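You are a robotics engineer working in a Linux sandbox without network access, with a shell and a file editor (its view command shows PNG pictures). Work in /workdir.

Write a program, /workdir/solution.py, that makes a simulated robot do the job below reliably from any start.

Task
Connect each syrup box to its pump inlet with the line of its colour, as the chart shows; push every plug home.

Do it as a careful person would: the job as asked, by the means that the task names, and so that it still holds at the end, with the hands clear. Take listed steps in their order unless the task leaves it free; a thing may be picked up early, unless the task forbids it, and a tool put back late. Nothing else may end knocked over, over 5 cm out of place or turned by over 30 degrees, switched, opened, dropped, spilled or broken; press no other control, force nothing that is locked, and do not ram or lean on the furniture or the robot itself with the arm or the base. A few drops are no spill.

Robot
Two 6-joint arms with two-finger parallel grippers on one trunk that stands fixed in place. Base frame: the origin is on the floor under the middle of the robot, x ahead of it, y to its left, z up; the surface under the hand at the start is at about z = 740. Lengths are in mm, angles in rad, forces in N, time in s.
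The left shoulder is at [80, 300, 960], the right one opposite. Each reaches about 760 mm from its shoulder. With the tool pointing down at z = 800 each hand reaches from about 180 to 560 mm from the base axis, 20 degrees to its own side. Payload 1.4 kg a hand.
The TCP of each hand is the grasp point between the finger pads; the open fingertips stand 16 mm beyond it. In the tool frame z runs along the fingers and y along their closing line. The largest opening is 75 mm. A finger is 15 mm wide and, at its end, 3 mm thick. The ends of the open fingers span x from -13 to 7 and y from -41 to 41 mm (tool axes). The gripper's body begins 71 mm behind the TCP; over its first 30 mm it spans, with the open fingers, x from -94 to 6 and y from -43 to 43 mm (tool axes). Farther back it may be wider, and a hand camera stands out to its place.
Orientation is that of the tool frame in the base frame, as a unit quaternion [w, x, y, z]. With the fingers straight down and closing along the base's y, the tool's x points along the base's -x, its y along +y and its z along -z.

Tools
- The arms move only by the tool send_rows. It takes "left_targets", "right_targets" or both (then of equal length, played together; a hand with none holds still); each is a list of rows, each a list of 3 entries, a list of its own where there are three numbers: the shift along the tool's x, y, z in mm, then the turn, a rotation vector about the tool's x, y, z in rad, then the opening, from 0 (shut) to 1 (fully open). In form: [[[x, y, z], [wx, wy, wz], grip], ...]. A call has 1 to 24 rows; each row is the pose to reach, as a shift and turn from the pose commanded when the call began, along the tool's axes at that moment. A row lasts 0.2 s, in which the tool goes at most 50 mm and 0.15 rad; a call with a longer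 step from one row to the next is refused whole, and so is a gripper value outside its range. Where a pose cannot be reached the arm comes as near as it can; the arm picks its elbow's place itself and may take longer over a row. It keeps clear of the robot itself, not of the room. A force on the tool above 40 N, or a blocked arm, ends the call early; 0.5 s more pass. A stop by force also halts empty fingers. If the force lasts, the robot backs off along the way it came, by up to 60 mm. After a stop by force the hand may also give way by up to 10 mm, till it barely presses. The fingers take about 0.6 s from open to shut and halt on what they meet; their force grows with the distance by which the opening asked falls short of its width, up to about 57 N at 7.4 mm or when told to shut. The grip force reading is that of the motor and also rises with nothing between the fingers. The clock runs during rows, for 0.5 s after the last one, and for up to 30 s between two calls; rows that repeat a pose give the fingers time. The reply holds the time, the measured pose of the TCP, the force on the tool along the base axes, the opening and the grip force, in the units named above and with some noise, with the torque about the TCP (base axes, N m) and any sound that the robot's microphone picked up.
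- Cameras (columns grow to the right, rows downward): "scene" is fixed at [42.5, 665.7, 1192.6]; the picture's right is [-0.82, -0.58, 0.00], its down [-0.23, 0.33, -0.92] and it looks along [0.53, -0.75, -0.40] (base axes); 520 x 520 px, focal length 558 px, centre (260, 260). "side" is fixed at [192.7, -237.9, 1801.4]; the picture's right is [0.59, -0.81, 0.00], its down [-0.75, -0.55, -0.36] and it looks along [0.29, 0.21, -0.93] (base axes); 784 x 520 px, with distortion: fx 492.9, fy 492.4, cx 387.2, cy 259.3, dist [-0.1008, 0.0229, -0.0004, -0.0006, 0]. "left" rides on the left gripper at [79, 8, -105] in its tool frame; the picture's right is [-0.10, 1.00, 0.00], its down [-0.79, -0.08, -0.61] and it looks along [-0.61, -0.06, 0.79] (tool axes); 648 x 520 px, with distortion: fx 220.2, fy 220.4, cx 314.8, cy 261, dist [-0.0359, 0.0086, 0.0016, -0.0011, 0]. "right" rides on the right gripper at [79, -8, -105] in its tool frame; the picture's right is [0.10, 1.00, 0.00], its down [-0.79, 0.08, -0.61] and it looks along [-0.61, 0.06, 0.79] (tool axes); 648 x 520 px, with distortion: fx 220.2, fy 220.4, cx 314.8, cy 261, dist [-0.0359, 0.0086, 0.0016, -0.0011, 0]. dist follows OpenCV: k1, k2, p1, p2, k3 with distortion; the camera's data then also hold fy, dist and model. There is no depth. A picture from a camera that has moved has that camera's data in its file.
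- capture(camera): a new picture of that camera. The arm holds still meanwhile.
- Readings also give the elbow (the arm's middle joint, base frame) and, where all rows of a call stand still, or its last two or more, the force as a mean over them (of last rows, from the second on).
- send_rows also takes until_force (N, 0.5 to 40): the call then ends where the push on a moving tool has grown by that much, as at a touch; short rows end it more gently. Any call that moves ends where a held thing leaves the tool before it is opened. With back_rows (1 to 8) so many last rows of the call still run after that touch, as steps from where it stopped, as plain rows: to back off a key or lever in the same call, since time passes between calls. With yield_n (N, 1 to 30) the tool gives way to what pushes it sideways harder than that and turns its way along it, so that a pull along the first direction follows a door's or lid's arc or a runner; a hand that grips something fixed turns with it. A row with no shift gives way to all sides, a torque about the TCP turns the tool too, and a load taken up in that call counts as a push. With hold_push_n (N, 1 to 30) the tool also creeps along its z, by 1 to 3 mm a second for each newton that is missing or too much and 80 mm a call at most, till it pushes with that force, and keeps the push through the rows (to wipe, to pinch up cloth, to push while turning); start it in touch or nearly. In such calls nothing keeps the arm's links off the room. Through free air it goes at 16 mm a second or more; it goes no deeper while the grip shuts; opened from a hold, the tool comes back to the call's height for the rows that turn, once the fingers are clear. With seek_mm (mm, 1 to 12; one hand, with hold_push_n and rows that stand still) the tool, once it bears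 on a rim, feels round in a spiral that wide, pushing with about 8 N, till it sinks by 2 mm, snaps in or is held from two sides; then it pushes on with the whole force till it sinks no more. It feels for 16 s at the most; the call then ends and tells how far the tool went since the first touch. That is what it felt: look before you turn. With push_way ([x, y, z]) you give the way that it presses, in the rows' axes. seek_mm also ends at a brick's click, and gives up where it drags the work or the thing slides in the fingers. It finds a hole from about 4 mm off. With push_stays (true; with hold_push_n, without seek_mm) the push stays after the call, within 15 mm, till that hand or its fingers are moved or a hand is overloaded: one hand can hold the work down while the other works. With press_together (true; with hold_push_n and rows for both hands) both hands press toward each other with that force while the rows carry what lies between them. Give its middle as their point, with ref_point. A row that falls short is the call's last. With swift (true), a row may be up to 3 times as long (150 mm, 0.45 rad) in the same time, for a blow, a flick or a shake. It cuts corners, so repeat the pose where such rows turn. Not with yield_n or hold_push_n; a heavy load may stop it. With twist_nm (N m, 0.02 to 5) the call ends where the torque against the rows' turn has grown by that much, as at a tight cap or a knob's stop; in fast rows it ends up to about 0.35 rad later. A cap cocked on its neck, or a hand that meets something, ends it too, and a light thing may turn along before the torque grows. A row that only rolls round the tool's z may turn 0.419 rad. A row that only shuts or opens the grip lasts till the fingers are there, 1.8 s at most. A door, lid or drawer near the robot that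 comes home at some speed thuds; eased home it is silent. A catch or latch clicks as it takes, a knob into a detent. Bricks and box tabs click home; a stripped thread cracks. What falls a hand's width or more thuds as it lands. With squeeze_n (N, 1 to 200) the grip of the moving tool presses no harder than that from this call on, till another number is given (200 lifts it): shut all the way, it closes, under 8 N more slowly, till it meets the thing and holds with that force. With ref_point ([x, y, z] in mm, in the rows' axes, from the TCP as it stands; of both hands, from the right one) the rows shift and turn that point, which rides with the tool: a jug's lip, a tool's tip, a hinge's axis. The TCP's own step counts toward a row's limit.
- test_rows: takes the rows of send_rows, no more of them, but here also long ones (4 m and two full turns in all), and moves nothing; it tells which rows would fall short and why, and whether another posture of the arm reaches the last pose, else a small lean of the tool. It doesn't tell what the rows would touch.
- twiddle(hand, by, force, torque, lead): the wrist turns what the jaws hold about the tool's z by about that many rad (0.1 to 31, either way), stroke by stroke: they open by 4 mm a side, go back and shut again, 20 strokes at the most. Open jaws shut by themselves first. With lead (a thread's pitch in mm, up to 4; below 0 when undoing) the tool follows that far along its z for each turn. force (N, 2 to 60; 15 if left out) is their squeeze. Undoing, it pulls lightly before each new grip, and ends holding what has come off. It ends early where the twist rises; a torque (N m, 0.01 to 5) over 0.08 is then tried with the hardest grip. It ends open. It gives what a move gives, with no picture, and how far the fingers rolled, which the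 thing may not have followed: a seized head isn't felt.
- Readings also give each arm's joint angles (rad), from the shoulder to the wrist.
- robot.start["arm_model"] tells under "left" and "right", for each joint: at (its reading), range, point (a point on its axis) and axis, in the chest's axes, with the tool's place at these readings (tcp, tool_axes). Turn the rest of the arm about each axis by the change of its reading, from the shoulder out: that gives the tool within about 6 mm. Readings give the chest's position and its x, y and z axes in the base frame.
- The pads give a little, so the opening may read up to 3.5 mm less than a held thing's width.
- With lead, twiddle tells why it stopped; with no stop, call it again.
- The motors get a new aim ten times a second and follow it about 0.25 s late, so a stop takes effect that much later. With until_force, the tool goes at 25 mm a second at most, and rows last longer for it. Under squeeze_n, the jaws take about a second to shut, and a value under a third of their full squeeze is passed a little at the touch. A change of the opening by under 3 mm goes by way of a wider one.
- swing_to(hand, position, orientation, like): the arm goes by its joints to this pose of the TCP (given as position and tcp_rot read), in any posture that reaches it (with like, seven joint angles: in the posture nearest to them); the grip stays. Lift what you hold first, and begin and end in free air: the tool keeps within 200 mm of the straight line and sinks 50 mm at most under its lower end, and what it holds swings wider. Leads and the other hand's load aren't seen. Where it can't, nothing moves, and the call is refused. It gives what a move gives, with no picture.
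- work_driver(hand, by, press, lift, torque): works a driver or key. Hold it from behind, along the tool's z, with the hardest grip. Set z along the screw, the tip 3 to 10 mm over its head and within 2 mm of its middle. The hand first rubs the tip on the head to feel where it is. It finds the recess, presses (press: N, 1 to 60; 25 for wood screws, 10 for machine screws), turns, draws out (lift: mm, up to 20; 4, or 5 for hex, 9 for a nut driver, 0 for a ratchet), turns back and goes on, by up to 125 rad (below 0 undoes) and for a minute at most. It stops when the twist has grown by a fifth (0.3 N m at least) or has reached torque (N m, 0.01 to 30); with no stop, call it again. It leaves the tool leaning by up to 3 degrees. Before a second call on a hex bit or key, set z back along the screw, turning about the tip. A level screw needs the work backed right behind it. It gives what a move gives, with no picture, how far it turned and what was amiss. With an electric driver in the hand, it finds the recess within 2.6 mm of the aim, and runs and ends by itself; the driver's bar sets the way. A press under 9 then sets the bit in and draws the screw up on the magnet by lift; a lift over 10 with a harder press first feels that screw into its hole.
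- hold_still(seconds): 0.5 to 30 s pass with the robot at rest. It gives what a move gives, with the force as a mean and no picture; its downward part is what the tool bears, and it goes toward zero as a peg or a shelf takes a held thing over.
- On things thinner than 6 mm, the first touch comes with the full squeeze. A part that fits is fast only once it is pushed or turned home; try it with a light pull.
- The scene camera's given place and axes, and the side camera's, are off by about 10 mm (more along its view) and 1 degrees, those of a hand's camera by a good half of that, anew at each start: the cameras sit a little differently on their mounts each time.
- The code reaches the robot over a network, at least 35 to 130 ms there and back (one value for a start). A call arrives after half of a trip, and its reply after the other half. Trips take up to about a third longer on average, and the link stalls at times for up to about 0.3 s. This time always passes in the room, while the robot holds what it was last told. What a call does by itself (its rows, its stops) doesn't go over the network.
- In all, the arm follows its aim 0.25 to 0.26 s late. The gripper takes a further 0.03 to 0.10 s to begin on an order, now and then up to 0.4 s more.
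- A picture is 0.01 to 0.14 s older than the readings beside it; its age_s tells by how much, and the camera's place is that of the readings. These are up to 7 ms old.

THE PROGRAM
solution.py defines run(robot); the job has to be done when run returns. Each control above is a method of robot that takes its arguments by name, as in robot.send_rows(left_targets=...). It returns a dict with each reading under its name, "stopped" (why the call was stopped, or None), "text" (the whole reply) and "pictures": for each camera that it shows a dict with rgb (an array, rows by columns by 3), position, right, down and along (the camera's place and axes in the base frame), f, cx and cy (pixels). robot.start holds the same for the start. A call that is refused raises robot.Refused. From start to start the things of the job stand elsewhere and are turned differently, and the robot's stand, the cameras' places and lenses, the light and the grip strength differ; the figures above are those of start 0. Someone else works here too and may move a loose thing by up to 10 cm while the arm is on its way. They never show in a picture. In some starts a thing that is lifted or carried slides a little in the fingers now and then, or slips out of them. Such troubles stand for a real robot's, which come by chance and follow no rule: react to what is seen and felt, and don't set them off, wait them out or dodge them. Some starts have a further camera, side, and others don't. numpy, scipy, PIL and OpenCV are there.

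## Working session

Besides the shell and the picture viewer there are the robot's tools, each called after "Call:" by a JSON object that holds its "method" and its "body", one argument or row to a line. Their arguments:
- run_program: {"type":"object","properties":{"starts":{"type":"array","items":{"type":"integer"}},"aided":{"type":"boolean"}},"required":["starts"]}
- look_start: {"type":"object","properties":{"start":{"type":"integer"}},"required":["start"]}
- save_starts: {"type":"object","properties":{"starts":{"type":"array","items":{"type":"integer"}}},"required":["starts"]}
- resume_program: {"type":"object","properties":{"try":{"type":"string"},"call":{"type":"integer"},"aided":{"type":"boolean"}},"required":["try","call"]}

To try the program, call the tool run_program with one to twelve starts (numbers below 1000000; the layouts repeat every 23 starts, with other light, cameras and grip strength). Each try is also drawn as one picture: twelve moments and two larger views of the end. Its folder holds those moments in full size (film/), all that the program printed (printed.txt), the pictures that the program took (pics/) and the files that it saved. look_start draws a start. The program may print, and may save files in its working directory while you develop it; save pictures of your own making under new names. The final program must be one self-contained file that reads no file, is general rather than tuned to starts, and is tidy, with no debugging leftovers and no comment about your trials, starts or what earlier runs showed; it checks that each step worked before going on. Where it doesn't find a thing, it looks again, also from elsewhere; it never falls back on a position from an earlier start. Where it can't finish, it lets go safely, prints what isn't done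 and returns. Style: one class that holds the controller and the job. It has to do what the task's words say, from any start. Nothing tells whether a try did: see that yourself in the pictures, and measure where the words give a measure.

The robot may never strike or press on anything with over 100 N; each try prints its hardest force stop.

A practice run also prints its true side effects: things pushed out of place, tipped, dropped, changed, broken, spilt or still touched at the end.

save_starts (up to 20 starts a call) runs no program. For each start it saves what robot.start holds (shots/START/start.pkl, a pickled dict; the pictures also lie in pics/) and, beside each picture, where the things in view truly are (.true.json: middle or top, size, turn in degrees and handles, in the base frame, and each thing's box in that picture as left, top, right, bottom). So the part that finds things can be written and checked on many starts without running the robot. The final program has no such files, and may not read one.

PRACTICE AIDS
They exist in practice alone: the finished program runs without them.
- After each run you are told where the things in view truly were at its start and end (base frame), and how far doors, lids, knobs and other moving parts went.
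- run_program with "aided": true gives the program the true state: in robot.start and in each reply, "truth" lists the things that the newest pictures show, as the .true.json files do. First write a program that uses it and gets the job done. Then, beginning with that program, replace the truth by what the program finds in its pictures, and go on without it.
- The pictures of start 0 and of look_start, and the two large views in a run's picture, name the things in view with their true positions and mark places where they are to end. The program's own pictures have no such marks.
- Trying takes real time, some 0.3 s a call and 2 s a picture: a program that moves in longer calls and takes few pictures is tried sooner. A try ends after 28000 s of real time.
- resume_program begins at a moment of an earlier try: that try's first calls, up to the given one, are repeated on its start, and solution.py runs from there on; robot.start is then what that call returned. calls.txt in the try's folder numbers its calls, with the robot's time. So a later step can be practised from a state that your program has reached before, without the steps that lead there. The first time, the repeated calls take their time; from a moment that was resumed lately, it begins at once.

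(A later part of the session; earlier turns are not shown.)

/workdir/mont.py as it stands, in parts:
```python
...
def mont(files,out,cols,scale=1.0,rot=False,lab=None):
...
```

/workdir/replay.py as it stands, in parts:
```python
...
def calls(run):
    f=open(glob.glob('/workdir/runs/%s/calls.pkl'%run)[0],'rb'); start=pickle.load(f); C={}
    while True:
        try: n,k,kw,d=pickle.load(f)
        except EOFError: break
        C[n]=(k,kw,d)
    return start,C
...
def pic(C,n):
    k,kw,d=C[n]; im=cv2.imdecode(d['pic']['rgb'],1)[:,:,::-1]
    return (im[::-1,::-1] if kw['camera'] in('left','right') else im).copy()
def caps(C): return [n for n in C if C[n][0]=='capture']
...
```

```bash
cd /workdir && cat parts/4chart.py parts/5plan.py
```

```text
    # ------------------------------------------------------------------- chart

    @staticmethod
    def glyph(ink):
        """A digit's ink, set upright and scaled by its moments, as a unit vector."""
        m = cv2.moments(ink)
        size = np.sqrt(m["mu02"] / m["m00"]) / 6
        slant = m["mu11"] / m["mu02"] * size
        warp = np.array([[size, slant, m["m10"] / m["m00"] - 14 * (size + slant)],
                         [0, size, m["m01"] / m["m00"] - 14 * size]])
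        small = cv2.warpAffine(ink, warp, (29, 29), flags=cv2.INTER_LINEAR | cv2.WARP_INVERSE_MAP)
        small = cv2.GaussianBlur(small, (0, 0), 1.2) - cv2.GaussianBlur(small, (0, 0), 4)
        return small.ravel() / np.linalg.norm(small)

    def read_chart(self, view):
        """Adds up how much the digit beside each colour's line looks like 1 to 5."""
        foot, axes = self.front("pump")
        sheet = np.moveaxis(np.mgrid[280:281, 250:-280:-1, 470:110:-1][:, 0], 0, 2).swapaxes(0, 1)
        pixels = self.project(view, foot + sheet @ axes.T)
        blocked = self.sample(view.blocked, pixels, 1.0) > 0.5
        light = self.sample(view.rgb.max(axis=2), pixels)
        ink = 1 - light / (cv2.morphologyEx(light, cv2.MORPH_CLOSE, np.ones((25, 25))) + 1)
        _, marks, boxes, middles = cv2.connectedComponentsWithStats(np.uint8((ink > 0.3) | blocked))
        digits = np.flatnonzero((boxes[:, 3] > 24) & (boxes[:, 3] < 50) & (boxes[:, 2] < 45))
        types = np.array([self.glyph(np.float32(cv2.putText(
            np.zeros((90, 90), np.uint8), digit, (20, 70), cv2.FONT_HERSHEY_SIMPLEX, 2, 255, 7)))
            for digit in "12345"])
        for row, colour in enumerate(COLOURS):
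            _, parts, sizes, _ = cv2.connectedComponentsWithStats(
                np.uint8(self.sample(view.loose[colour], pixels) > 0.5))
            if len(digits) == 0 or len(sizes) < 2 or sizes[1:, 4].max() < 300:
                continue
            spots = np.argwhere(parts == 1 + sizes[1:, 4].argmax())[:, ::-1]
            gaps = middles[digits] - spots[spots[:, 0] > spots[:, 0].max() - 20].mean(axis=0)
            for digit in digits[(np.abs(gaps[:, 1]) < 18) & (gaps[:, 0] > 15) & (gaps[:, 0] < 110)]:
                own = cv2.dilate(np.float32(marks == digit), np.ones((3, 3)))
                likeness = types @ self.glyph(np.float32(own * ink))
                self.chart[row] += likeness - likeness.mean()

    def inlets(self):
        """The index of each colour's inlet, or None while the chart is not read beyond doubt."""
        rows, best = linear_sum_assignment(-self.chart)
        totals = sorted(self.chart[rows, order].sum() for order in itertools.permutations(rows))
        return dict(zip(COLOURS, best)) if totals[-1] - totals[-2] > 0.25 else None

    # ---------------------------------------------------------------- planning

    def hand_shape(self, arm, joints, opening):
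        """Centres and radii of balls that stand for a hand, and for the plug in it."""
        position, turn, pivots, _ = self.forward(arm, joints + self.offsets(arm, joints))
        half = opening / 2
        edges = np.vstack([np.linspace((-13, half + 3, 16), (-94, half + 28, -71), 12),
                           np.linspace((6, half + 3, 16), (8, half + 31, -62), 8),
                           np.linspace((-94, 0, -71), (-94, 43, -71), 3),
                           list(itertools.product((-94, -44, 6), [43], (-71, -101)))])
        balls = [(*point, 0) for point in np.vstack([edges, edges * [1, -1, 1]])]
        balls += [(*WRIST, 36), (*WRIST + 36 * Z, 36), (*arm.camera[0], 26), (35, 0, -105, 12)]
        if arm.held:
            balls += [(*arm.held.centre + along * arm.held.axis, 0) for along in (-25, 12)]
        balls = np.array(balls)
        wrist = position + turn @ WRIST
        shaft = self.unit(pivots[4] - wrist)
        lid = 85 * shaft + 30 * SPOKES[::3, 1:] @ [turn[:, 2], np.cross(shaft, turn[:, 2])]
        return (np.vstack([position + balls[:, :3] @ turn.T, wrist + 55 * shaft, wrist + lid]),
                np.r_[balls[:, 3], 34, [5] * len(lid)])

    def clearance(self, arm, joints, opening):
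        """How far a hand keeps from boxes, pump and seated plugs, and its body from the table."""
        centres, radii = self.hand_shape(arm, joints, opening)
        blocks = [(name, SIZES[name] * [0.5, 0, 0.5], SIZES[name] / 2) for name in self.found]
        blocks += [(port.front, (-27, INLET_PITCH * (2 - port.index), SOCKET_HEIGHT), (27, 9, 9))
                   for port in self.ports if port.done]
        least = np.min((centres[:, 2] - radii - TABLE)[radii > 0])
        for name, middle, half in blocks:
            foot, axes = self.front(name)
            out = np.abs((centres - foot) @ axes - middle) - half
            gaps = np.linalg.norm(np.maximum(out, 0), axis=1) + np.minimum(out.max(axis=1), 0)
            least = min(least, np.min(gaps - radii))
        return least

    def fits(self, arm, pose, opening, room, margin=0.0):
        """Whether the hand reaches a pose and has room there."""
        joints = self.joints_for(arm, pose, margin) if arm.side * pose[0][1] > -200 else None
        return joints is not None and self.clearance(arm, joints, opening) > room

    def travel(self, arm, goal, pace=35.0):
        """Goes to a pose by the lowest way that keeps clear; False if it did not get there."""
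        start, last = self.pose(arm), self.joints_for(arm, goal)
        if last is None:
            return False
        opening = max(arm.opening, self.reading[arm.name + "_opening"])
        room = min(22, *(self.clearance(arm, joints, opening) for joints in (arm.joints, last))) - 2
        for height, back in itertools.product(TABLE + np.array([75, 120, 190, 260]), (0, 40, 80)):
            way = [self.joints_for(arm, (np.r_[place[:2] - back * X[:2], height], turn))
                   for place, turn in (start, goal) if place[2] < height - 10 or back] + [last]
            if any(joints is None for joints in way):
                continue
            if all(self.clearance(arm, joints, opening) > room
                   for a, b in zip([arm.joints, *way], way) for joints in self.steps(arm, a, b, 20)):
                return (self.drive(arm, way, pace)
                        and np.linalg.norm(self.pose(arm)[0] - goal[0]) < 20)
        return False

    def grasp_pose(self, plug, grasp, height):
        """The pose with the fingertips round a lying plug and so high over the table."""
        heading = self.heading_of(grasp.sense * plug.axis)
        turn = self.attitude(heading, grasp.tilt, grasp.lean)
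        up = -self.attitude(heading, 0, grasp.lean)[:, 2]
        tips = plug.centre - GRASP_BEHIND * grasp.tilt / TILT * self.level(heading)
        return tips + up * (TABLE + height - tips[2]) / up[2] - turn @ TIP, turn

    def held_pose(self, held, centre, axis):
        """The pose that brings a held plug to a place, with the fingers closing level."""
        aside = self.unit(np.cross(Z, axis)) * np.sign(held.axis @ [-1, 0, 1])
        turn = (np.c_[axis, aside, np.cross(axis, aside)]
                @ np.array([held.axis, Y, np.cross(held.axis, Y)]))
        return centre - turn @ held.centre, turn

    def port_pose(self, held, port, gap, offset=(0, 0)):
        """The pose with a held plug's tip so far before a port, and aside and above by offset."""
        mouth, way = self.socket(port.front, port.index)
        shift = self.front(port.front)[1] @ [-gap - NOZZLE_END, *offset]
        return self.held_pose(held, mouth + shift, way)

    def serves(self, arm, port, held=None):
        """Whether an arm can push a plug home, held as it is or else as it should be."""
        room, margin = (-2, 0.0) if held else (-30, 0.04)
        if not held:
            turn = self.attitude(0, TILT)
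            held = Record(centre=TIP + np.array([GRASP_BEHIND, 0, BARREL_RADIUS]) @ turn,
                          axis=X @ turn)
        return all(self.fits(arm, self.port_pose(held, port, gap), 17, room, margin)
                   for gap in (BARREL_END - NOZZLE_END, 20))

    def choose_grasp(self, plug, port, arms):
        """The best way to pick up a plug; it is direct if it serves to push the plug home."""
        options = []
        for arm in arms:
            serves = self.serves(arm, port)
            for sense, tilt, lean, opening in itertools.product(
                    (1, -1), (40, 25, 10, -5), (0, 10, -10, 20, -20), (33, 26)):
                style = arm.name, sense, tilt
                direct = serves and sense == 1 and tilt * DEG == TILT
                cost = abs(lean) / 30 + (opening < 30) / 2 + 2 * self.setbacks(plug, style)
                if not direct:
                    cost += 3 + abs(tilt - 25) / 50 + (sense < 0) + (not serves) / 2
                options.append(Record(arm=arm, sense=sense, tilt=tilt * DEG, lean=lean * DEG,
                                      opening=opening, direct=direct, style=style, cost=cost))
        beyond = set()
        for grasp in sorted(options, key=lambda option: option.cost):
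            if grasp.style in beyond:
                continue
            poses = [self.grasp_pose(plug, grasp, height) for height in (0, 35, HOVER)]
            if not grasp.lean and not self.fits(grasp.arm, poses[0], 0, -np.inf, -0.2):
                beyond.add(grasp.style)
            elif all(self.fits(grasp.arm, pose, grasp.opening, 1 if grasp.opening < 30 else 4, 0.02)
                     for pose in poses):
                return grasp
        return None

    def setbacks(self, plug, style=None):
        """How often picking has failed at this plug's place, in one style or in any."""
        return sum(np.linalg.norm(centre - plug.centre) < 20 and style in (None, tried)
                   for centre, tried in self.failed)

    def choose_spot(self, arm, port):
        """A free place to lay the held plug, where it can be taken so as to be pushed home."""
        position, turn = self.pose(arm)
        here, facing = position + turn @ arm.held.centre, turn @ arm.held.axis
        places = np.mgrid[50:171:20, -540:541:20, -180:180:15].reshape(3, -1)
        centres = np.c_[self.row() - places[0], places[1], 0 * places[0] + TABLE + BARREL_RADIUS]
        axes = np.array([self.level(heading * DEG) for heading in places[2]])
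        # The springy hose should trail straight behind the plug.
        trails = (centres - here + 150 * facing) * [1, 1, 0]
        costs = (np.linalg.norm((centres - here)[:, :2], axis=1) / 150
                 + np.linalg.norm(centres - self.seat(port)[0], axis=1) / 500
                 + np.maximum(150 - np.sum(trails * axes, axis=1), 0) / 150
                 + 2 * (1 - np.sum(self.unit(trails) * axes, axis=1)))
        crowding = cv2.GaussianBlur(
            sum(self.ground[colour] for colour in COLOURS if colour != port.colour), (0, 0), 5)
        for along in (-25, 0, 25):
            cells = (centres + along * axes - GRID[0, 0])[:, 1::-1] / GRID_STEP
            costs += 8 * self.sample(crowding, cells)
        for other in self.ports:
            if other.colour == port.colour and other.done:
                spans = np.linalg.norm(centres - 100 * axes - self.seat(other)[0] + 100 * X, axis=1)
                costs += np.maximum(spans - (LINE_LENGTH - 150), 0) / 10
        takers = [taker for taker in self.arms.values() if self.serves(taker, port)]
        if self.serves(arm, port) and arm.held.sense > 0:
            takers = [arm]
        fallback = None
        for i in np.argsort(costs)[:2500]:
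            spot = Record(colour=port.colour, centre=centres[i], axis=axes[i])
            if not self.fits(arm, self.held_pose(arm.held, spot.centre, spot.axis), 30, 8, 0.03):
                continue
            poses = [self.grasp_pose(spot, Record(sense=1, tilt=tilt, lean=0.0), 0)
                     for tilt in (TILT, TILT / 2)]
            if any(all(self.fits(taker, pose, 30, 8, 0.1) for pose in poses) for taker in takers):
                return spot
            if not fallback and np.linalg.norm((spot.centre - here)[:2]) > 80:
                fallback = spot
        return fallback

    def row(self):
        """The x of the row of fronts."""
        return np.median([self.front(name)[0][0] for name in self.found])
```

```bash
cd /workdir && cat parts/6handle.py parts/7job.py; cat dev.py mk.sh e9.py ed.py
```

```text
    # ---------------------------------------------------------------- handling

    def look_for(self, arm, plug):
        """Looks for a plug close by; gives the picture, and the plug as it lies now or None."""
        view = self.look(arm)
        self.map_table(view)
        near = [(seen.quality - np.linalg.norm(seen.centre - plug.centre) / 100, seen)
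                for seen in self.find_plugs(view, plug.colour)
                if seen.quality > 0.75 and np.linalg.norm(seen.centre - plug.centre) < 130]
        log(' look_for', self.robot.n, [(p.centre - plug.centre, round(self.heading_of(p.axis) / DEG), round(p.quality, 2), round(p.fit, 2)) for _, p in near])
        return view, max(near, key=lambda pair: pair[0])[1] if near else None

    def hover(self, plug, port, grasp):
        """Goes over a plug and looks at it; gives it as it lies now, and a grasp or None."""
        arm = grasp.arm
        for _ in range(3):
            arm.opening = grasp.opening
            if not self.travel(arm, self.grasp_pose(plug, grasp, HOVER)):
                break
            view, plug = self.look_for(arm, plug)
            grasp = plug and self.choose_grasp(plug, port, [arm])
            if not grasp:
                break
            (here, turn), (there, wanted) = self.pose(arm), self.grasp_pose(plug, grasp, HOVER)
            if (np.linalg.norm(there - here) < 25
                    and np.linalg.norm(self.turn_of(turn.T @ wanted)) < 0.4):
                self.mind_hoses(view, plug, grasp)
                return plug, grasp
        return plug, None

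    def mind_hoses(self, view, plug, grasp):
        """Narrows a grasp, or keeps it over the hoses, if any lie where the fingers come down."""
        lines = sum(view.loose[colour] for colour in COLOURS if colour != plug.colour)
        position, turn = self.grasp_pose(plug, grasp, 3)
        along = self.level(self.heading_of(plug.axis))
        asides = np.r_[-21:-9, 10:22]
        spots = (position + turn @ TIP + asides[:, None, None] * np.cross(Z, along)
                 + np.arange(-6, 9, 2)[:, None] * grasp.sense * along)
        shares = self.sample(lines, self.project(view, spots)).mean(axis=1)
        free = np.abs(asides[shares > 0.2]).min(initial=99)
        if free < 99:
            grasp.opening = 26
        grasp.height = OVER_HOSES if free < 15 else ON_TABLE
        if free < 99: log('  hoses', free)

    def clasp(self, plug, grasp):
        """Lowers the fingers round a plug and shuts them; True if they hold its barrel alone."""
        arm = grasp.arm
        rise = 11 * abs(np.sin(grasp.lean))
        for height in (grasp.height, OVER_HOSES + (grasp.height > 0) * 2):
            if not self.move(arm, self.grasp_pose(plug, grasp, height + rise), pace=8, learn=False):
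                break
            width = self.grip(arm, 0)
            log('  clasp', self.robot.n, G(grasp), height, (self.pose(arm)[0] - self.grasp_pose(plug, grasp, height + rise)[0]) @ self.turn(self.heading_of(plug.axis) * Z), 'width', width)
            if HELD_WIDTH[0] < width < HELD_WIDTH[1]:
                position, turn = self.pose(arm)
                if height == ON_TABLE:
                    position[2] = TABLE + rise - (turn @ TIP)[2]
                arm.held = Record(colour=plug.colour, sense=grasp.sense,
                                  centre=(plug.centre - position) @ turn * [1, 0, 1],
                                  axis=self.unit(plug.axis @ turn * [1, 0, 1]))
                break
            self.grip(arm, grasp.opening)
            if width < HELD_WIDTH[0]:
                break
        self.move(arm, self.grasp_pose(plug, grasp, 50), pace=18)
        return self.holds(arm)

    def pick(self, plug, port, grasp):
        """Picks up a plug; gives the grasp that holds it, or None."""
        plug, grasp = self.hover(plug, port, grasp)
        if not grasp:
            return None
        grasp.arm.opening = grasp.opening
        lowered = self.move(grasp.arm, self.grasp_pose(plug, grasp, 26), pace=20)
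        return grasp if lowered and self.clasp(plug, grasp) else None

    def holds(self, arm):
        return bool(arm.held) and self.reading[arm.name + "_opening"] > HELD_WIDTH[0]

    def let_go(self, arm, retreat):
        """Opens the fingers and draws them back."""
        self.grip(arm, 30)
        arm.held = None
        position, turn = self.pose(arm)
        self.move(arm, (position + retreat, turn), pace=15)

    def set_down(self, arm, port):
        """Sets what the hand holds on the table; gives the spot if it is one fit for its port."""
        spot = self.choose_spot(arm, port) if self.holds(arm) else None
        log(' set_down', self.robot.n, spot and (spot.centre, round(self.heading_of(spot.axis) / DEG)), self.reading[arm.name + '_opening'])
        if spot:
            position, turn = self.held_pose(arm.held, spot.centre, spot.axis)
            if not self.travel(arm, (position + 35 * Z, turn), CARRY_PACE):
                spot = None
        if self.reading[arm.name + "_opening"] < 2:
            return None
        position, turn = self.pose(arm)
        lowest = min((turn @ TIP)[2], (turn @ arm.held.centre)[2] - BARREL_RADIUS)
        for height in (0, 15, 30):
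            pose = np.r_[position[:2], TABLE + height - lowest], turn
            if self.fits(arm, pose, 30, 2):
                return spot if self.move(arm, pose, pace=12, learn=False) and not height else None
        return None

    def regrasp(self, arm, port):
        """Sets the plug down, and takes it anew with fingers that stay round it meanwhile."""
        plug = self.set_down(arm, port)
        if plug and arm.held.sense > 0 and self.serves(arm, port):
            grasp = Record(arm=arm, sense=1, lean=0.0, opening=24, height=ON_TABLE, style='re', direct=True, cost=0,
                           tilt=np.arctan2(arm.held.axis[2], -arm.held.axis[0]))
            self.grip(arm, grasp.opening)
            arm.held = None
            seen = self.tilt_over(plug, grasp, TILT / 2) and self.look_for(arm, plug)[1]
            if seen and abs((seen.centre - plug.centre) @ np.cross(Z, plug.axis)) < 8:
                plug.centre = seen.centre
                if self.tilt_over(plug, grasp, TILT) and self.clasp(plug, grasp):
                    return True
        self.let_go(arm, 45 * Z)
        return False

    def tilt_over(self, plug, grasp, tilt):
        """Gives the hand another tilt about its fingertips."""
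        poses = []
        for grasp.tilt in np.linspace(grasp.tilt, tilt, 4)[1:]:
            poses.append(self.grasp_pose(plug, grasp, 2))
        return self.move(grasp.arm, *poses, pace=12, learn=False)

    def measure_hold(self, view):
        """Finds how the plug lies between the fingers: its barrel's rear face shows as a dark
        disc, and the top of its front rim stands out against the socket's pale ring."""
        held, (position, turn) = view.arm.held, view.tool
        frame = np.array([held.axis, Y, np.cross(held.axis, Y)])
        shifts = np.moveaxis(np.mgrid[-18:13:1.0, -1.5:1.6:0.3, -9:9.1:0.25], 0, 3)

        def rim(end, angles, radius):
            spokes = np.outer(np.cos(angles * DEG), frame[2]) + np.outer(np.sin(angles * DEG), Y)
            points = (held.centre * [1, 0, 1] + end * BARREL_END * held.axis + shifts @ frame
                      + radius * spokes[:, None, None, None])
            return self.sample(view.maps["grey"], self.project(view, position + points @ turn.T))

        inner, outer = (rim(-1, np.arange(-140, 141, 8), RR + side) for side in (-0.7, 0.7))
        rear = np.tanh(np.log((outer + 12) / (inner + 12)) / 0.8).mean(axis=0)
        inner, outer = (rim(1, np.arange(-49, 50, 7), RF + side) for side in (-0.8, 0.8))
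        front = np.tanh((outer - inner) / np.percentile(outer, 95) / 0.4).mean(axis=0)
        rise = shifts[0, 0, :, 2] - shifts[0, 0, :, 2:]
        sight = (view.arm.camera[0] - held.centre) @ frame.T
        hidden = rise < 2 + 2 * BARREL_END * sight[2] / sight[0] + 2
        scores = (rear[..., None] + 0.5 * np.where(hidden, 0.3, front[:, :, None])
                  - PR * np.abs(rise) - PA * np.abs(shifts[..., :1]))
        best = np.unravel_index(scores.argmax(), scores.shape)
        shift = shifts[best[:3]] + Z * rise[best[2:]] / 2
        log('  hold', self.robot.n, shift, rise[best[2:]], scores.max().round(2))
        return (held.centre * [1, 0, 1] + shift @ frame,
                self.unit(2 * BARREL_END * held.axis + rise[best[2:]] * frame[2]))

    def tip_offset(self, arm, port):
        """How deep the held plug's tip is in a port, and how far aside and above."""
        position, turn = self.pose(arm)
        tip = position + turn @ (arm.held.centre + NOZZLE_END * arm.held.axis)
        return (tip - self.socket(port.front, port.index)[0]) @ self.front(port.front)[1]

    def present(self, arm, port):
        """Holds the plug before its port, and measures both."""
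        pose = self.port_pose(arm.held, port, 45, (0, 10))
        if not (self.travel(arm, pose, CARRY_PACE) and self.holds(arm)):
            return False
        self.loosen(port.front, 2, 0.02)
        view = self.look(arm, search=True)
        log(' present', self.robot.n, port.front in view.seen, self.state[self.slots[port.front]], H(self, arm))
        arm.held.centre, arm.held.axis = self.measure_hold(view)
        return self.serves(arm, port, arm.held)

    def line_up(self, arm, port, run_up):
        """Brings the plug's tip close before its port, looking as it goes."""
        if not self.move(arm, self.port_pose(arm.held, port, 20), pace=20):
            return False
        for gap, gain in ((11, 0.9), (5, 0.5)):
            if not self.land(arm, self.port_pose(arm.held, port, gap, AIM), run_up, gain):
                return False
            self.loosen(port.front, 0.5, 0.005)
            view = self.look(arm)
            log('  gap', gap, self.robot.n, port.front in view.seen, self.tip_offset(arm, port))
        return port.front in view.seen and self.holds(arm)

    def push(self, arm, port, offset):
        """Pushes harder and harder while the plug goes in; True once it has snapped home."""
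        tip = arm.held.centre + NOZZLE_END * arm.held.axis
        way = self.socket(port.front, port.index)[1]
        force, depth, self.snapped = 3.0, self.tip_offset(arm, port)[0], False
        for step in range(25):
            pose = self.port_pose(arm.held, port, -depth, offset)
            pressed = self.press(arm, pose, tip, force * way)
            reached = self.tip_offset(arm, port)
            log('   F', force, reached, self.reading[arm.name + '_force'], self.snapped)
            progress, depth = reached[0] - depth, reached[0]
            if self.snapped or not pressed or force > 19 or step and progress < 1.3 and depth < 7:
                break
            offset = np.clip(offset, reached[1:] - 2.5, reached[1:] + 2.5)
            force += 3.5 * (progress < 3.5 or step == 0)
        self.relax(arm)
        return self.snapped

    def plug_in(self, arm, port):
        """Pushes the held plug home and lets go of it; if that fails, the hand draws it back."""
        if not self.present(arm, port):
            return False
        run_up = self.run_up(arm, self.port_pose(arm.held, port, 0),
                             arm.held.centre + NOZZLE_END * arm.held.axis,
                             self.socket(port.front, port.index)[1])
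        lined_up = False
        for offset in AIM + PECKS:
            if not (lined_up or self.line_up(arm, port, run_up)):
                break
            self.land(arm, self.port_pose(arm.held, port, -2, offset), run_up, 0)
            log('  peck', self.robot.n, offset, self.tip_offset(arm, port))
            if self.push(arm, port, offset):
                self.let_go(arm, 30 * Z - 12 * self.socket(port.front, port.index)[1])
                return True
            lined_up = self.tip_offset(arm, port)[0] < 5
            if not lined_up:
                self.loosen(port.front, 10, 0.1)
                self.move(arm, self.port_pose(arm.held, port, 20), pace=12)
                self.look(arm, search=True)
        self.move(arm, self.port_pose(arm.held, port, 30), pace=12)
        return False

    # --------------------------------------------------------------------- job

    def look_from(self, arm, x, y, z, heading, tilt):
        """Looks with open fingers; y and heading (in degrees) count toward the arm's side."""
        if not self.travel(arm, (np.array([x, arm.side * y, z], float),
                                 self.attitude(arm.side * heading * DEG, tilt * DEG))):
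            log('look_from failed')
        if arm.opening < 75:
            self.grip(arm, 75)
        view = self.look(arm, search=True)
        self.map_table(view)
        return view

    def survey(self):
        """Calibrates the cameras, finds boxes and pump, and reads the chart."""
        for arm in self.arms.values():
            self.rest(arm)
            self.calibrate_mount(self.snap(arm))
        for arm in self.arms.values():
            for outlook in SURVEY:
                self.look_from(arm, *outlook)
            if "pump" in self.found:
                x, y, _ = self.front("pump")[0]
                self.look_from(arm, x - 80, 230, 830, 0, 38)
                self.look_from(arm, x - 50, max(arm.side * (y - 80), 40), 1090, 0, 55)
            self.look_from(arm, *OUTLOOKS[0])
        for colour, inlet in dict(red=2, yellow=3, blue=0, orange=1, green=4).items():
            self.ports += [Record(colour=colour, front=front, index=index, done=False, tries=0)
                           for front, index in ((colour, 2), ("pump", inlet))]

    def scan(self, outlook):
        """Looks over the table with both hands; gives each loose plug with its port."""
        views = [self.look_from(arm, *outlook)
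                 for arm in sorted(self.arms.values(), key=lambda arm: self.pose(arm)[0][2])]
        pairs = []
        for colour in COLOURS:
            self.ground[colour] = np.max(
                [self.sample(view.loose[colour], self.project(view, GRID + 4 * Z))
                 * (view.arm.side * GRID[..., 1] > -80) for view in views], axis=0)
            ports = [port for port in self.ports if port.colour == colour and not port.done]
            if not ports:
                continue
            seen = [plug for view in views for plug in self.find_plugs(view, colour)]
            plugs = []
            for plug in sorted(seen, key=lambda plug: plug.distance / 2000 - plug.quality):
                if plug.quality > 0.7 and all(
                        np.linalg.norm(plug.centre - other.centre) > 25 for other in plugs):
                    plugs.append(plug)
            plugs = plugs[:len(ports)]
            order = min(itertools.permutations(ports), key=lambda order: sum(
                (plug.centre[1] - self.seat(port)[0][1]) ** 2 for plug, port in zip(plugs, order)))
            pairs += zip(plugs, order)
        return pairs

    def choose(self, pairs):
        """The plug to take next, with its port and grasp; None if none can be taken."""
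        options = []
        for plug, port in pairs:
            grasp = self.choose_grasp(plug, port, self.arms.values())
            log('   ?', plug.colour, port.front, plug.centre.round(), round(self.heading_of(plug.axis) / DEG), round(plug.quality, 2), G(grasp))
            if not grasp:
                continue
            covered = sum(np.all(np.abs(other.centre - self.seat(port)[0] + 30 * X)[:2] < 65)
                          for other, _ in pairs if other is not plug)
            cost = (grasp.cost + 4 * covered * grasp.direct + 1.5 * port.tries
                    + 2 * self.setbacks(plug) + 6 * max(1.2 - plug.quality, 0)
                    + (port.front != "pump") - 1.5 * (self.row() - plug.centre[0] < 80))
            options.append((cost, plug, port, grasp))
        return min(options, key=lambda option: option[0])[1:] if options else None

    def handle(self, plug, port, grasp):
        """Takes a plug and pushes it home, or else lays it where it is easier to take."""
        arm, style = grasp.arm, grasp.style
        log('HANDLE', self.robot.n, self.reading['clock'], plug.colour, port.front, G(grasp))
        grasp = self.pick(plug, port, grasp)
        if not grasp:
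            self.failed.append((plug.centre, style))
            log(' PICK FAILED')
        elif grasp.direct or self.regrasp(arm, port):
            port.done = self.plug_in(arm, port) or self.regrasp(arm, port) and self.plug_in(arm, port)
            port.tries += 1
            log(' DONE' if port.done else ' INSERT FAILED', self.robot.n)
        if arm.held:
            self.set_down(arm, port)
            self.let_go(arm, 45 * Z)

    def work(self):
        idle = 0
        for _ in range(ROUNDS):
            pairs = self.scan(OUTLOOKS[idle % len(OUTLOOKS)])
            if all(port.done for port in self.ports) or idle > len(OUTLOOKS):
                return
            choice = self.choose(pairs)
            idle = 0 if choice else idle + 1
            if choice:
                self.handle(*choice)



# ======================= development harness =======================
import pickle, time, traceback
np.set_printoptions(precision=2, suppress=True, linewidth=220)
_LOG = open("log.txt", "w")
def log(*a):
    print(*a, file=_LOG, flush=True)
class Rec:
    def __init__(s, robot):
        s.r = robot; s.start = robot.start; s.Refused = robot.Refused; s.n = 0; s.truth = robot.start.get("truth"); s.job = None
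        s.f = open("calls.pkl", "wb"); pickle.dump(robot.start, s.f)
    def __getattr__(s, k):
        fn = getattr(s.r, k)
        def g(**kw):
            try: r = fn(**kw)
            except s.Refused as e:
                log("REFUSED", k, e); raise
            s.n += 1
            if r.get("truth"): s.truth = r["truth"]
            if r.get("stopped"): log("#%d STOPPED" % s.n, r["stopped"])
            for line in r["text"].split("\n"):
                if not line.startswith(("clock", "left_", "right_", "chest", "taken", "left joints", "right joints", "truth", "stops so far", "stopped in")): log("#%d   ~" % s.n, line[:200])
            d = {a: b for a, b in r.items() if a not in ("pictures", "text", "left", "right", "scene", "side")}
            if k == "capture":
                p = dict(r["pictures"][kw["camera"]]); p["rgb"] = cv2.imencode(".png", p["rgb"])[1]; d["pic"] = p
                d["job"] = pickle.dumps({a: b for a, b in vars(s.job).items() if a not in ("robot", "views", "ground") and not callable(b)})
            pickle.dump((s.n, k, kw, d), s.f); s.f.flush()
            return r
        return g
def restore(robot, run, n):
    import glob
    f = open(glob.glob('/workdir/runs/%s/calls.pkl' % run)[0], 'rb'); start = pickle.load(f)
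    while True:
        m, k, kw, d = pickle.load(f)
        if m == n: break
    r = Rec(robot); r.start = start; r.n = n
    r.f = open("calls.pkl", "wb"); pickle.dump(start, r.f)
    j = r.job = SyrupLines(r); vars(j).update(pickle.loads(d['job']))
    return r, j
def tr(r, name):
    return [(t['centre'], t.get('yaw'), t.get('tilt')) for t in (r.truth or []) if t['name'].startswith(name)]
def G(g):
    return g and "%s lean%d o%d %s %.1f" % (g.style, round(g.lean / DEG), g.opening, "direct" if g.direct else "relay", g.cost)
def H(j, arm):
    P, R = j.pose(arm); h = arm.held; c = P + R @ (h.centre + 2 * h.axis); a = R @ h.axis
    o = "held %s %.1f" % (h.centre, np.degrees(np.arctan2(h.axis[2], -h.axis[0])))
    T = tr(j.robot, h.colour + " plug")
    if T:
        t = min(T, key=lambda t: np.linalg.norm(t[0] - c)); o += " true-est %s yaw %s/%.1f tilt %s/%.1f" % (t[0] - c, t[1], np.degrees(np.arctan2(a[1], a[0])), t[2], np.degrees(np.arccos(a[2])))
    return o
#!/bin/bash
cd /workdir; cat parts/*.py dev.py $1 > solution.py; python3 -m py_compile solution.py
def run(robot):
    global ROUNDS
    ROUNDS=16
    r=Rec(robot); j=r.job=SyrupLines(r)
    try:
        j.survey(); log((j.state[26:].reshape(6,3)*[1,1,57.3]).round().tolist()); j.work()
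    except Exception: log(traceback.format_exc())
    log('END',j.reading['clock'],[(p.colour,p.front) for p in j.ports if not p.done])
def sub(p,*pairs):
    p='/workdir/parts/'+p; s=open(p).read()
    for a,b in zip(pairs[::2],pairs[1::2]):
        if isinstance(a,tuple):
            i=s.index(a[0]); k=s.index(a[1],i) if a[1] else len(s); s=s[:i]+b+s[k:]
        else:
            assert s.count(a)==1,(s.count(a),a); s=s.replace(a,b)
    open(p,'w').write(s)
```

```bash
cd /workdir && cat replay.py sm.py mont.py t_chart.py t_plan.py; ls runs | tr '\n' ' '; ls runs/013_start0 runs/013_start0/pics | head -60
```

```text
import pickle, numpy as np, cv2, glob, types, sys
np.set_printoptions(precision=2, suppress=True, linewidth=220)
from mont import mont
def source(): return ''.join(open(f).read() for f in sorted(glob.glob('/workdir/parts/*.py')))
S=types.ModuleType('S'); S.log=print; S.H=lambda *a:''; S.G=lambda g: g and (g.style,round(g.lean*57.3),g.opening,g.direct,round(g.cost,1)); exec(compile(source(),'src','exec'),S.__dict__)
class Fake:
    class Refused(Exception): pass
    n=0
    def capture(s,camera): return {'pictures':{camera:s.pic}}
def calls(run):
    f=open(glob.glob('/workdir/runs/%s/calls.pkl'%run)[0],'rb'); start=pickle.load(f); C={}
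    while True:
        try: n,k,kw,d=pickle.load(f)
        except EOFError: break
        C[n]=(k,kw,d)
    return start,C
def at(start,C,n,job=None):
    k,kw,d=C[n]; st=pickle.loads(d['job'])
    if job is None:
        r=Fake(); r.start=start; job=S.SyrupLines(r); vars(job).update(st)
        for h,a in job.arms.items():
            if not hasattr(a,'held'): a.held=None
            if getattr(a,'gains',None) is None:
                j0=S.SyrupLines(r); r.pic=start['pictures'][h]; j0.snap(j0.arms[h]); a.gains=j0.arms[h].gains
    else:
        job.reading=st['reading']
        for h in job.arms: job.arms[h].joints=st['arms'][h].joints
    p=dict(d['pic']); p['rgb']=cv2.imdecode(p['rgb'],1); job.robot.pic=p; job.robot.truth=d.get('truth')
    return job,job.arms[kw['camera']]
def pic(C,n):
    k,kw,d=C[n]; im=cv2.imdecode(d['pic']['rgb'],1)[:,:,::-1]
    return (im[::-1,::-1] if kw['camera'] in('left','right') else im).copy()
def caps(C): return [n for n in C if C[n][0]=='capture']
def show(v,*sets,sc=2,crop=None,mask=False):
    im=cv2.resize(v.rgb[:,:,::-1].clip(0,255).astype('u1'),None,fx=sc,fy=sc,interpolation=cv2.INTER_CUBIC)
    if mask: im[cv2.Canny(cv2.resize((v.hand*255).astype('u1'),None,fx=sc,fy=sc),50,100)>0]=(0,255,0)
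    for pts,col in zip(sets,[(255,0,255),(255,255,0),(0,255,255)]):
        pts=np.array(pts)
        if len(pts)==0: continue
        if pts.shape[-1]==3: pts=S.SyrupLines.project(v,pts)
        for q in pts: cv2.circle(im,tuple((((q+.5)*sc-.5)*16).astype(int)),12,col,-1,cv2.LINE_AA,4)
    if crop: im=im[crop[1]*sc:crop[3]*sc,crop[0]*sc:crop[2]*sc].copy()
    return im
def fronts(job): return np.vstack([job.front(n)[0]+o[1]@job.front(n)[1].T for n in job.found for o in job.front_outline(n)])
def view_at(start,C,n,search=True):
    j,arm=at(start,C,n); v=j.look(arm,search); return j,v
if __name__=='__main__':
    start,C=calls(sys.argv[1]); cs=caps(C); a,b=int(sys.argv[2]),int(sys.argv[3]); cs=[n for n in cs if a<=n<=b]
    crop=len(sys.argv)>4
    mont([pic(C,n)[170:400,200:460].copy() if crop else pic(C,n) for n in cs],'tmp/a.jpg',4 if len(cs)>6 or crop else 3,(1.5 if crop else 0.65 if len(cs)>6 else 0.8),lab=['%d %s'%(n,C[n][1]['camera']) for n in cs])
import sys,re,glob
def nums(s): return [float(x) for x in re.findall(r'-?\d+\.?\d*(?:e[-+]\d+)?',s)]
def summ(run,full=True):
    out=[];cur=''
    for l in open(run+'/log.txt'):
        t=l.split()
        if not t or t[0]=='?': continue
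        if t[0]=='HANDLE':
            out.append(cur); cur='%s %s>%s %s'%(t[1],t[3][:3],'P' if t[4]=='pump' else 'B',re.sub(r"[',()]|eft|ight|lean0 |direct |o33 ",'',' '.join(t[5:])))
        elif t[0]=='look_for': cur+=' L' if 'array' in l else ' L-none(%s)'%t[1]
        elif t[0]=='clasp': cur+=' w%s%s'%(t[-1],'' if ' -3.0 [' in l else '^')
        elif t[0]=='hoses': cur+=' h'+t[1]
        elif t[0]=='present':
            m=re.search(r'tilt (\d+)/([\d.]+)',l); cur+=' |P%s%s'%(t[1],'' if t[2]=='True' else '(unseen)')+(' t%s'%m[1] if m else '')
        elif t[0]=='hold': cur+=' '+re.sub(r'\s+',' ',' '.join(t[2:]))
        elif t[0]=='gap': cur+='' if t[3]=='True' else ' unseen%s'%t[2]
        elif t[0]=='peck': cur+=' .'; dmax=0
        elif t[0]=='F':
            n=nums(l); cur=re.sub(r'\.[-\d!]*$','.%d%s'%(round(n[1]),'!' if t[-1]=='True' else ''),cur)
        elif t[0]=='set_down': cur+=' SD%s'%t[1]+str([int(x) for x in nums(l)[1:]]).replace(' ','')
        elif 'snap' in l: pass
        elif t[0]=='DONE': cur+=' OK'
        elif 'STOPPED' in l: cur=re.sub(r'( \.[-\d]*)?$',lambda m:' <%s>'%' '.join(t[2:])[:14]+(m[1] or ''),cur,count=1)
        elif '~' in l: cur=re.sub(r'( \.[-\d]*)?$',lambda m:' <%s>'%' '.join(t)[:60]+(m[1] or ''),cur,count=1)
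        else: cur+=' '+' '.join(t)[:200]
    out.append(cur); return out
if __name__=='__main__':
  for pat in sys.argv[1:]:
    for run in sorted(glob.glob('runs/'+pat)):
        print('==',run); print('\n'.join(summ(run)))
import cv2, numpy as np, sys
def mont(files,out,cols,scale=1.0,rot=False,lab=None):
    ims=[]
    for i,f in enumerate(files):
        im=cv2.imread(f) if isinstance(f,str) else f
        if rot: im=im[::-1,::-1].copy()
        im=cv2.resize(im,None,fx=scale,fy=scale,interpolation=cv2.INTER_AREA if scale<1 else cv2.INTER_CUBIC)
        t=lab[i] if lab else (f[-32:] if isinstance(f,str) else str(i))
        cv2.putText(im,t,(3,14),0,0.45,(0,0,0),3);cv2.putText(im,t,(3,14),0,0.45,(0,255,255),1)
        ims.append(im)
    h=max(i.shape[0] for i in ims);w=max(i.shape[1] for i in ims)
    rows=(len(ims)+cols-1)//cols
    M=np.zeros((rows*h,cols*w,3),np.uint8)
    for k,i in enumerate(ims): M[k//cols*h:k//cols*h+i.shape[0],k%cols*w:k%cols*w+i.shape[1]]=i
    cv2.imwrite(out,M)
if __name__=='__main__':
    mont(sys.argv[5:],sys.argv[1],int(sys.argv[2]),float(sys.argv[3]),sys.argv[4]=='r')
from replay import *
import time
ims=[]
for s in [1,2,3,4,6,7,9,15]:
    start,C=calls('011_start%d'%s); o=[]; tot=0
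    for n in caps(C)[2:]:
        j,v=view_at(start,C,n); j.map_table(v); j.read_chart(v); tot=tot+j.chart
        o.append(''.join(str(r.argmax()+1) if r.any() else '-' for r in j.chart)+('*' if j.inlets() else ' '))
    print(s,*o,np.diff(np.sort(tot),axis=1)[:,-1])
print(j.chart)
from replay import *
import time
for s in [1,3,9,15]:
    start,C=calls('011_start%d'%s); j,vr=view_at(start,C,24); j,arm=at(start,C,14,j); vl=j.look(arm,True); j,_=at(start,C,24,j)
    j.ports=[S.Record(colour=c,front=f,index=i,done=False,tries=0) for c,k in dict(red=2, yellow=3, blue=0, orange=1, green=4).items() for f,i in((c,2),('pump',k))]
    j.ground={}; j.failed=[]
    for v in (vl,vr): j.map_table(v)
    j.look_from=lambda arm,*a: vl if arm.name=='left' else vr
    t=time.time(); pairs=j.scan(S.OUTLOOKS[0]); t1=time.time(); print(s,j.state[26:].reshape(6,3)[:,:2].ravel().round()); c=j.choose(pairs); print(t1-t,time.time()-t1,c[0].colour,c[1].front)
a=j.arms['left']; P,R,piv,ax=j.forward(a,a.joints); print((piv-P)@R)
a=j.arms['right']; P,R,piv,ax=j.forward(a,a.joints); print((piv-P)@R)
002_start0 003_start0 003_start5 003_start9 004_start0 005_start0 006_start0 007_start0 008_start0 009_start0 010_start0 011_start1 011_start15 011_start2 011_start3 011_start4 011_start6 011_start7 011_start9 012_start0 012_start1 012_start3 013_start0 013_start1 013_start3 013_start4 014_start0 runs/013_start0:
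calls.pkl
calls.txt
film
film.png
log.txt
pics
printed.txt
reach.pkl
solution.py

runs/013_start0/pics:
000_left.json
000_left.png
000_right.json
000_right.png
000_scene.json
000_scene.png
000_side.json
000_side.png
002_left.json
002_left.png
004_right.json
004_right.png
006_left.json
006_left.png
009_left.json
009_left.png
011_left.json
011_left.png
014_left.json
014_left.png
017_left.json
017_left.png
019_left.json
019_left.png
022_right.json
022_right.png
024_right.json
024_right.png
027_right.json
027_right.png
029_right.json
029_right.png
032_right.json
032_right.png
034_right.json
034_right.png
036_right.json
036_right.png
039_left.json
039_left.png
042_right.json
042_right.png
050_right.json
050_right.png
053_right.json
053_right.png
056_right.json
056_right.png
```

```bash
cd /workdir && python3 sm.py '013_start0' | cut -c1-220 | head -150
```

```text
== runs/013_start0
 [[522.0, 290.0, 0.0], [542.0, 160.0, -0.0], [542.0, -235.0, 0.0], [542.0, -360.0, 0.0], [542.0, -485.0, 0.0], [542.0, -38.0, -0.0]]
32 yel>P r 1 40 0.0 L w16.3 |P40 t91 [0.4 0.4] 0.49 .21! OK
61 yel>B l 1 40 0.0 L h18 w16.5 |P69 t90 [-0.4 -0.8] 0.41 <stopped in row> .17! OK
91 red>P r 1 40 0.0 L w16.6 |P100 t92 [ 0.4 -0.2] 0.51 .4 .4 .22! OK
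128 gre>B r 1 40 lean10 0.3 L w16.5 |P136 t90 [-0.2 -2. ] 0.35 <stopped in row> .14! OK
157 gre>P r 1 40 0.0 L w16.3 |P165 t90 [ 0. -0.4] 0.59 <stopped in row> .18! OK
187 ora>P l 1 40 lean-10 o26 0.8 L w16.4 |P195 t90 [ 0. -4.2] 0.36 .7 .6 .25! OK
225 red>B l 1 40 0.0 L h19 w16.5 |P233 t90 [ 0.2 -5.2] 0.46 <stopped in row> .10 <stopped in row> .8 <stopped in row> .15! OK
283 blu>B r 1 40 0.0 L w16.6 |P291 t90 [0.2 0. ] 0.68 <stopped in row> .9 <stopped in row> .14! OK
326 blu>P l 1 40 lean20 0.7 L w16.2 SD333[472,60,749,0,16] L INSERT FAILED 340
345 blu>P l 1 40 0.0 L w16.2 |P353 t91 [ 0.2 -0.2] 0.38 <stopped in row> .18! OK
374 ora>B r 1 40 0.0 L w16.5 |P382 t90 [ 0.2 -0.2] 0.52 <stopped in row> .16! OK END 564.7 []
```

View /workdir/runs/013_start0/film.png

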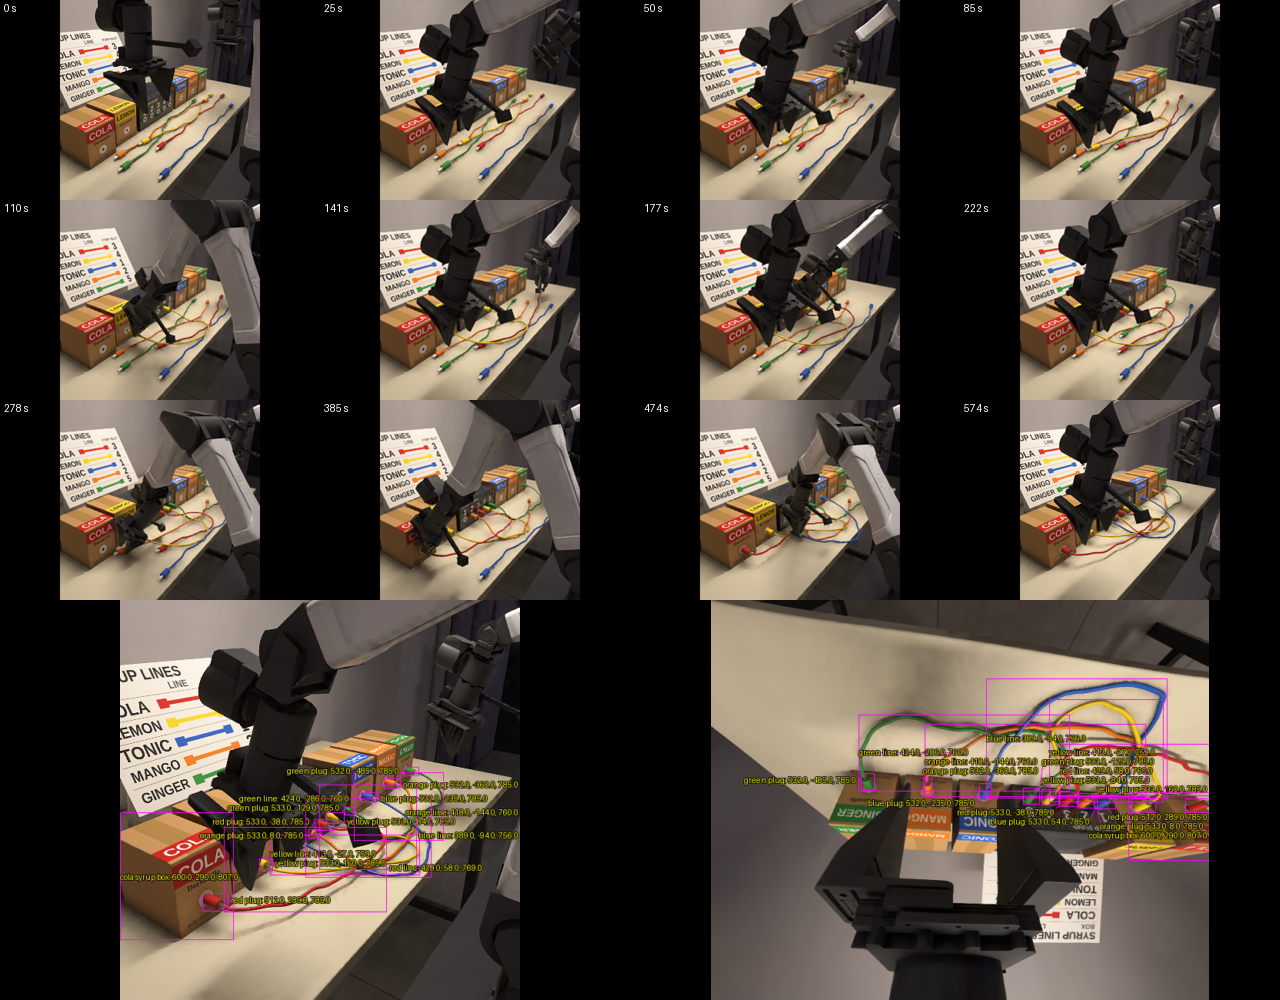

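```bash
cd /workdir && python3 sm.py '013_start[134]' | cut -c1-260
```

```text
== runs/013_start1
 [[527.0, 487.0, 1.0], [529.0, 362.0, 1.0], [535.0, -33.0, 1.0], [537.0, -158.0, 1.0], [535.0, -292.0, -0.0], [532.0, 165.0, 1.0]]
32 yel>B l 1 40 0.0 L L w7.4 PICK FAILED
46 blu>P l 1 40 0.0 L w16.5 |P54 t91 [ 0.2 -0.8] 0.42 .7 .6 .6 .6 .6 .6 <stopped in row> .15 SD96[359,120,749,-75,16] L INSERT FAILED 103
108 ora>P l 1 40 0.0 L w16.6 |P116 t92 [ 0.2 -0.8] 0.51 <stopped in row> .17! OK
138 gre>P l 1 40 0.0 L w16.3 |P146 t92 [ 0. -0.2] 0.52 <stopped in row> .13 <stopped in row> .17! OK
185 gre>B r 1 40 lean20 o26 1.2 L h14 w16.8^ <#192 ~ heard: thud, thud, thud, thud> |P193 t89 [-0.2 0.2] 0.35 <stopped in row> .16! OK
214 red>B l 1 40 0.0 L w16.5 |P222 t90 [0.4 0.4] 0.63 .18! OK
242 red>P l 1 40 0.0 L h10 w17.9^ w16.8^ SD252[422,140,749,0,16] L INSERT FAILED 259
264 red>P l 1 40 0.0 L h10 w16.4^ |P272 t103 [0.8 4.8] 0.43 .-6 .-6 .-6 .-5 .-5 .-5 .-4 SD307[422,140,749,-15,16] L INSERT FAILED 314
319 yel>P r 1 25 lean10 relay 3.3 L w16.3 SD325[422,-240,749,-75,16] L w16.4 |P336 t89 [-0.2 -0.2] 0.43 .23! OK
358 red>P l 1 40 0.0 L w16.6 |P366 t93 [ 0.2 -1.6] 0.42 .6 <stopped in row> .4 .7 .6 .7 .7 .7 SD409[442,160,749,-15,16] L-none(414) INSERT FAILED 416
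421 ora>B r 1 40 0.0 L-none(423) PICK FAILED
428 yel>B l 1 10 relay 3.3 L w16.7 SD434[442,340,749,90,16] L w16.4 |P445 t87 [0.6 1. ] 0.37 <stopped in row> .20 <stopped in row> .18 <stopped in row> .18 <stopped in row> .18 <stopped in row> .18 <stopped in row> .18 <stopped in row> .18 SD557[462,360,749,0,
689 yel>B l 1 40 0.0 L w16.4 |P697 t92 [1.6 3. ] 0.43 .4 .4 .4 <stopped in row> .13 .4 <stopped in row> .18! OK
751 red>P l 1 40 0.0 L h10 w16.2^ |P759 t91 [0.2 0.2] 0.35 <stopped in row> .18! OK
781 ora>B r 1 40 2.0 L h10 w16.3^ SD788[443,-220,749,-30,16] L w16.4 INSERT FAILED 798 SD798[442,-220,749,-30,16]
807 ora>B r 1 40 2.0 L h21 w16.2 SD814[462,-140,749,0,17] INSERT FAILED 818 END 1129.2 [('blue', 'blue'), ('blue', 'pump'), ('orange', 'orange')]
== runs/013_start3
 [[516.0, 284.0, 5.0], [558.0, 153.0, -1.0], [554.0, -242.0, -1.0], [552.0, -366.0, -1.0], [544.0, -498.0, -8.0], [556.0, -44.0, -1.0]]
32 yel>P r 1 40 lean10 0.3 L w16.3 |P40 t90 [ 0.4 -0.4] 0.43 .21! OK
60 red>P r 1 40 0.0 L w16.6 |P68 t91 [ 0.4 -0.2] 0.54 .4 .4 .23! OK
97 gre>B r 1 40 lean10 0.3 L w16.2 |P105 t90 [-0.2 -0.6] 0.41 <stopped in row> .15! OK
126 blu>P r 1 40 0.0 L w16.4 |P134 t91 [-0.2 0.4] 0.53 .1 .19! OK
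159 gre>P r 1 40 0.0 L h16 w16.3 |P167 t90 [ 0. -0.6] 0.46 <stopped in row> .14! OK
188 ora>P r 1 40 lean-10 0.3 L PICK FAILED
196 blu>B r 1 40 0.0 L w16.4 |P204 t91 [ 0.2 -0.2] 0.56 <stopped in row> .15! OK
225 ora>B r 1 40 0.0 L w16.5 |P233 t90 [0. 0.2] 0.58 <stopped in row> .6 <stopped in row> .8 .-1 <stopped in row> .10 <stopped in row> .8 .1 .-2 SD313[480,-360,749,0,16] L INSERT FAILED 320
325 ora>P l 1 40 0.0 PICK FAILED
331 ora>B r 1 40 lean10 0.3 L w16.4 |P339 t92 [0.2 0. ] 0.51 <stopped in row> .6 <stopped in row> .4 <stopped in row> .12! OK
381 ora>P r 1 40 0.0 L h14 w16.3^ |P389 t90 [ 0. -0.2] 0.33 .20! OK
409 red>B r 1 25 relay 3.5 L w16.6 SD415[419,80,749,60,16]
424 yel>B l 1 25 lean-10 relay 3.3 L w16.5 SD430[440,200,749,75,16]
439 yel>B l 1 10 relay 3.3 L w16.9 SD445[399,220,749,75,16] L <#451 ~ left hand out of reach, approached as far as the arm >
458 yel>B l 1 10 relay 3.3 L w16.5 SD464[399,220,749,75,16] L w16.7 |P475 t90 [0.4 0.8] 0.67 <stopped in row> .13! OK
496 red>B r 1 25 relay 3.5 L L h10 w4.1^ PICK FAILED END 733.2 [('red', 'red')]
== runs/013_start4
 [[466.0, 341.0, 9.0], [466.0, 211.0, -1.0], [495.0, -186.0, 0.0], [495.0, -311.0, 0.0], [496.0, -436.0, 1.0], [495.0, 12.0, 0.0]]
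33 yel>P r 1 40 lean10 0.3 L w16.0 |P41 t91 [ 0.6 -1.8] 0.39 .5 .5 .5 .6 .5 .6 .24! OK
87 red>P r 1 40 0.0 L w16.4 |P96 t91 [0.4 0.2] 0.56 .4 .5 .23! OK
126 blu>B r 1 40 0.0 L w16.5 |P134 t90 [0. 0.4] 0.65 <stopped in row> .13! OK
155 blu>P l 1 40 lean10 0.3 L w16.4 |P163 t90 [ 0. -1.6] 0.5 <stopped in row> .18! OK
184 ora>B r 1 40 0.0 L w16.6 |P192 t90 [ 0.2 -0.2] 0.57 <stopped in row> .10 .1 <stopped in row> .15! OK
233 gre>B r 1 40 0.0 L w16.8 |P241 t90 [0.2 0. ] 0.54 .3 .1 <stopped in row> .16! OK
270 gre>P r 1 40 0.0 L h10 w16.2^ |P278 t101 [1.2 5.4] 0.22 .4 .3 <stopped in row> .10 <stopped in row> .13 .2 .21! OK
344 ora>P l 1 25 relay 3.0 L w16.3 SD350[385,180,749,60,16] L w16.5 |P361 t94 [0.4 0.2] 0.5 .7 <stopped in row> .7 .-3 .-4 .-4 <stopped in row> .10! OK
416 red>B r 1 25 relay 3.5 L w16.3 SD422[385,180,749,60,16]
432 red>B l 1 10 relay 3.3 L w16.6 SD438[385,240,749,75,16] L w16.3 |P449 t88 [ 0. -0.2] 0.6 .4 .3 <stopped in row> .17! OK END 682.8 [('yellow', 'yellow')]
```

```bash
cd /workdir && cat > t_v.py <<'E'
from replay import *
ims=[];lab=[]
for run in ['013_start0','013_start1','013_start4']:
    start,C=calls(run); cs=caps(C)[:16]
    print(run,[(n,C[n][1]['camera'][0],int(C[n][2][C[n][1]['camera']+'_position'][2])) for n in cs])
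    for n in cs:
        if C[n][2][C[n][1]['camera']+'_position'][2]>1050: ims.append(pic(C,n)); lab.append('%s %d'%(run,n))
mont(ims,'tmp/a.jpg',2,0.9,lab=lab)
E
python3 t_v.py
```

```text
Traceback (most recent call last):
  File "/workdir/t_v.py", line 5, in <module>
    print(run,[(n,C[n][1]['camera'][0],int(C[n][2][C[n][1]['camera']+'_position'][2])) for n in cs])
                                           ~~~~~~~^^^^^^^^^^^^^^^^^^^^^^^^^^^^^^^
KeyError: 'left_position'
```

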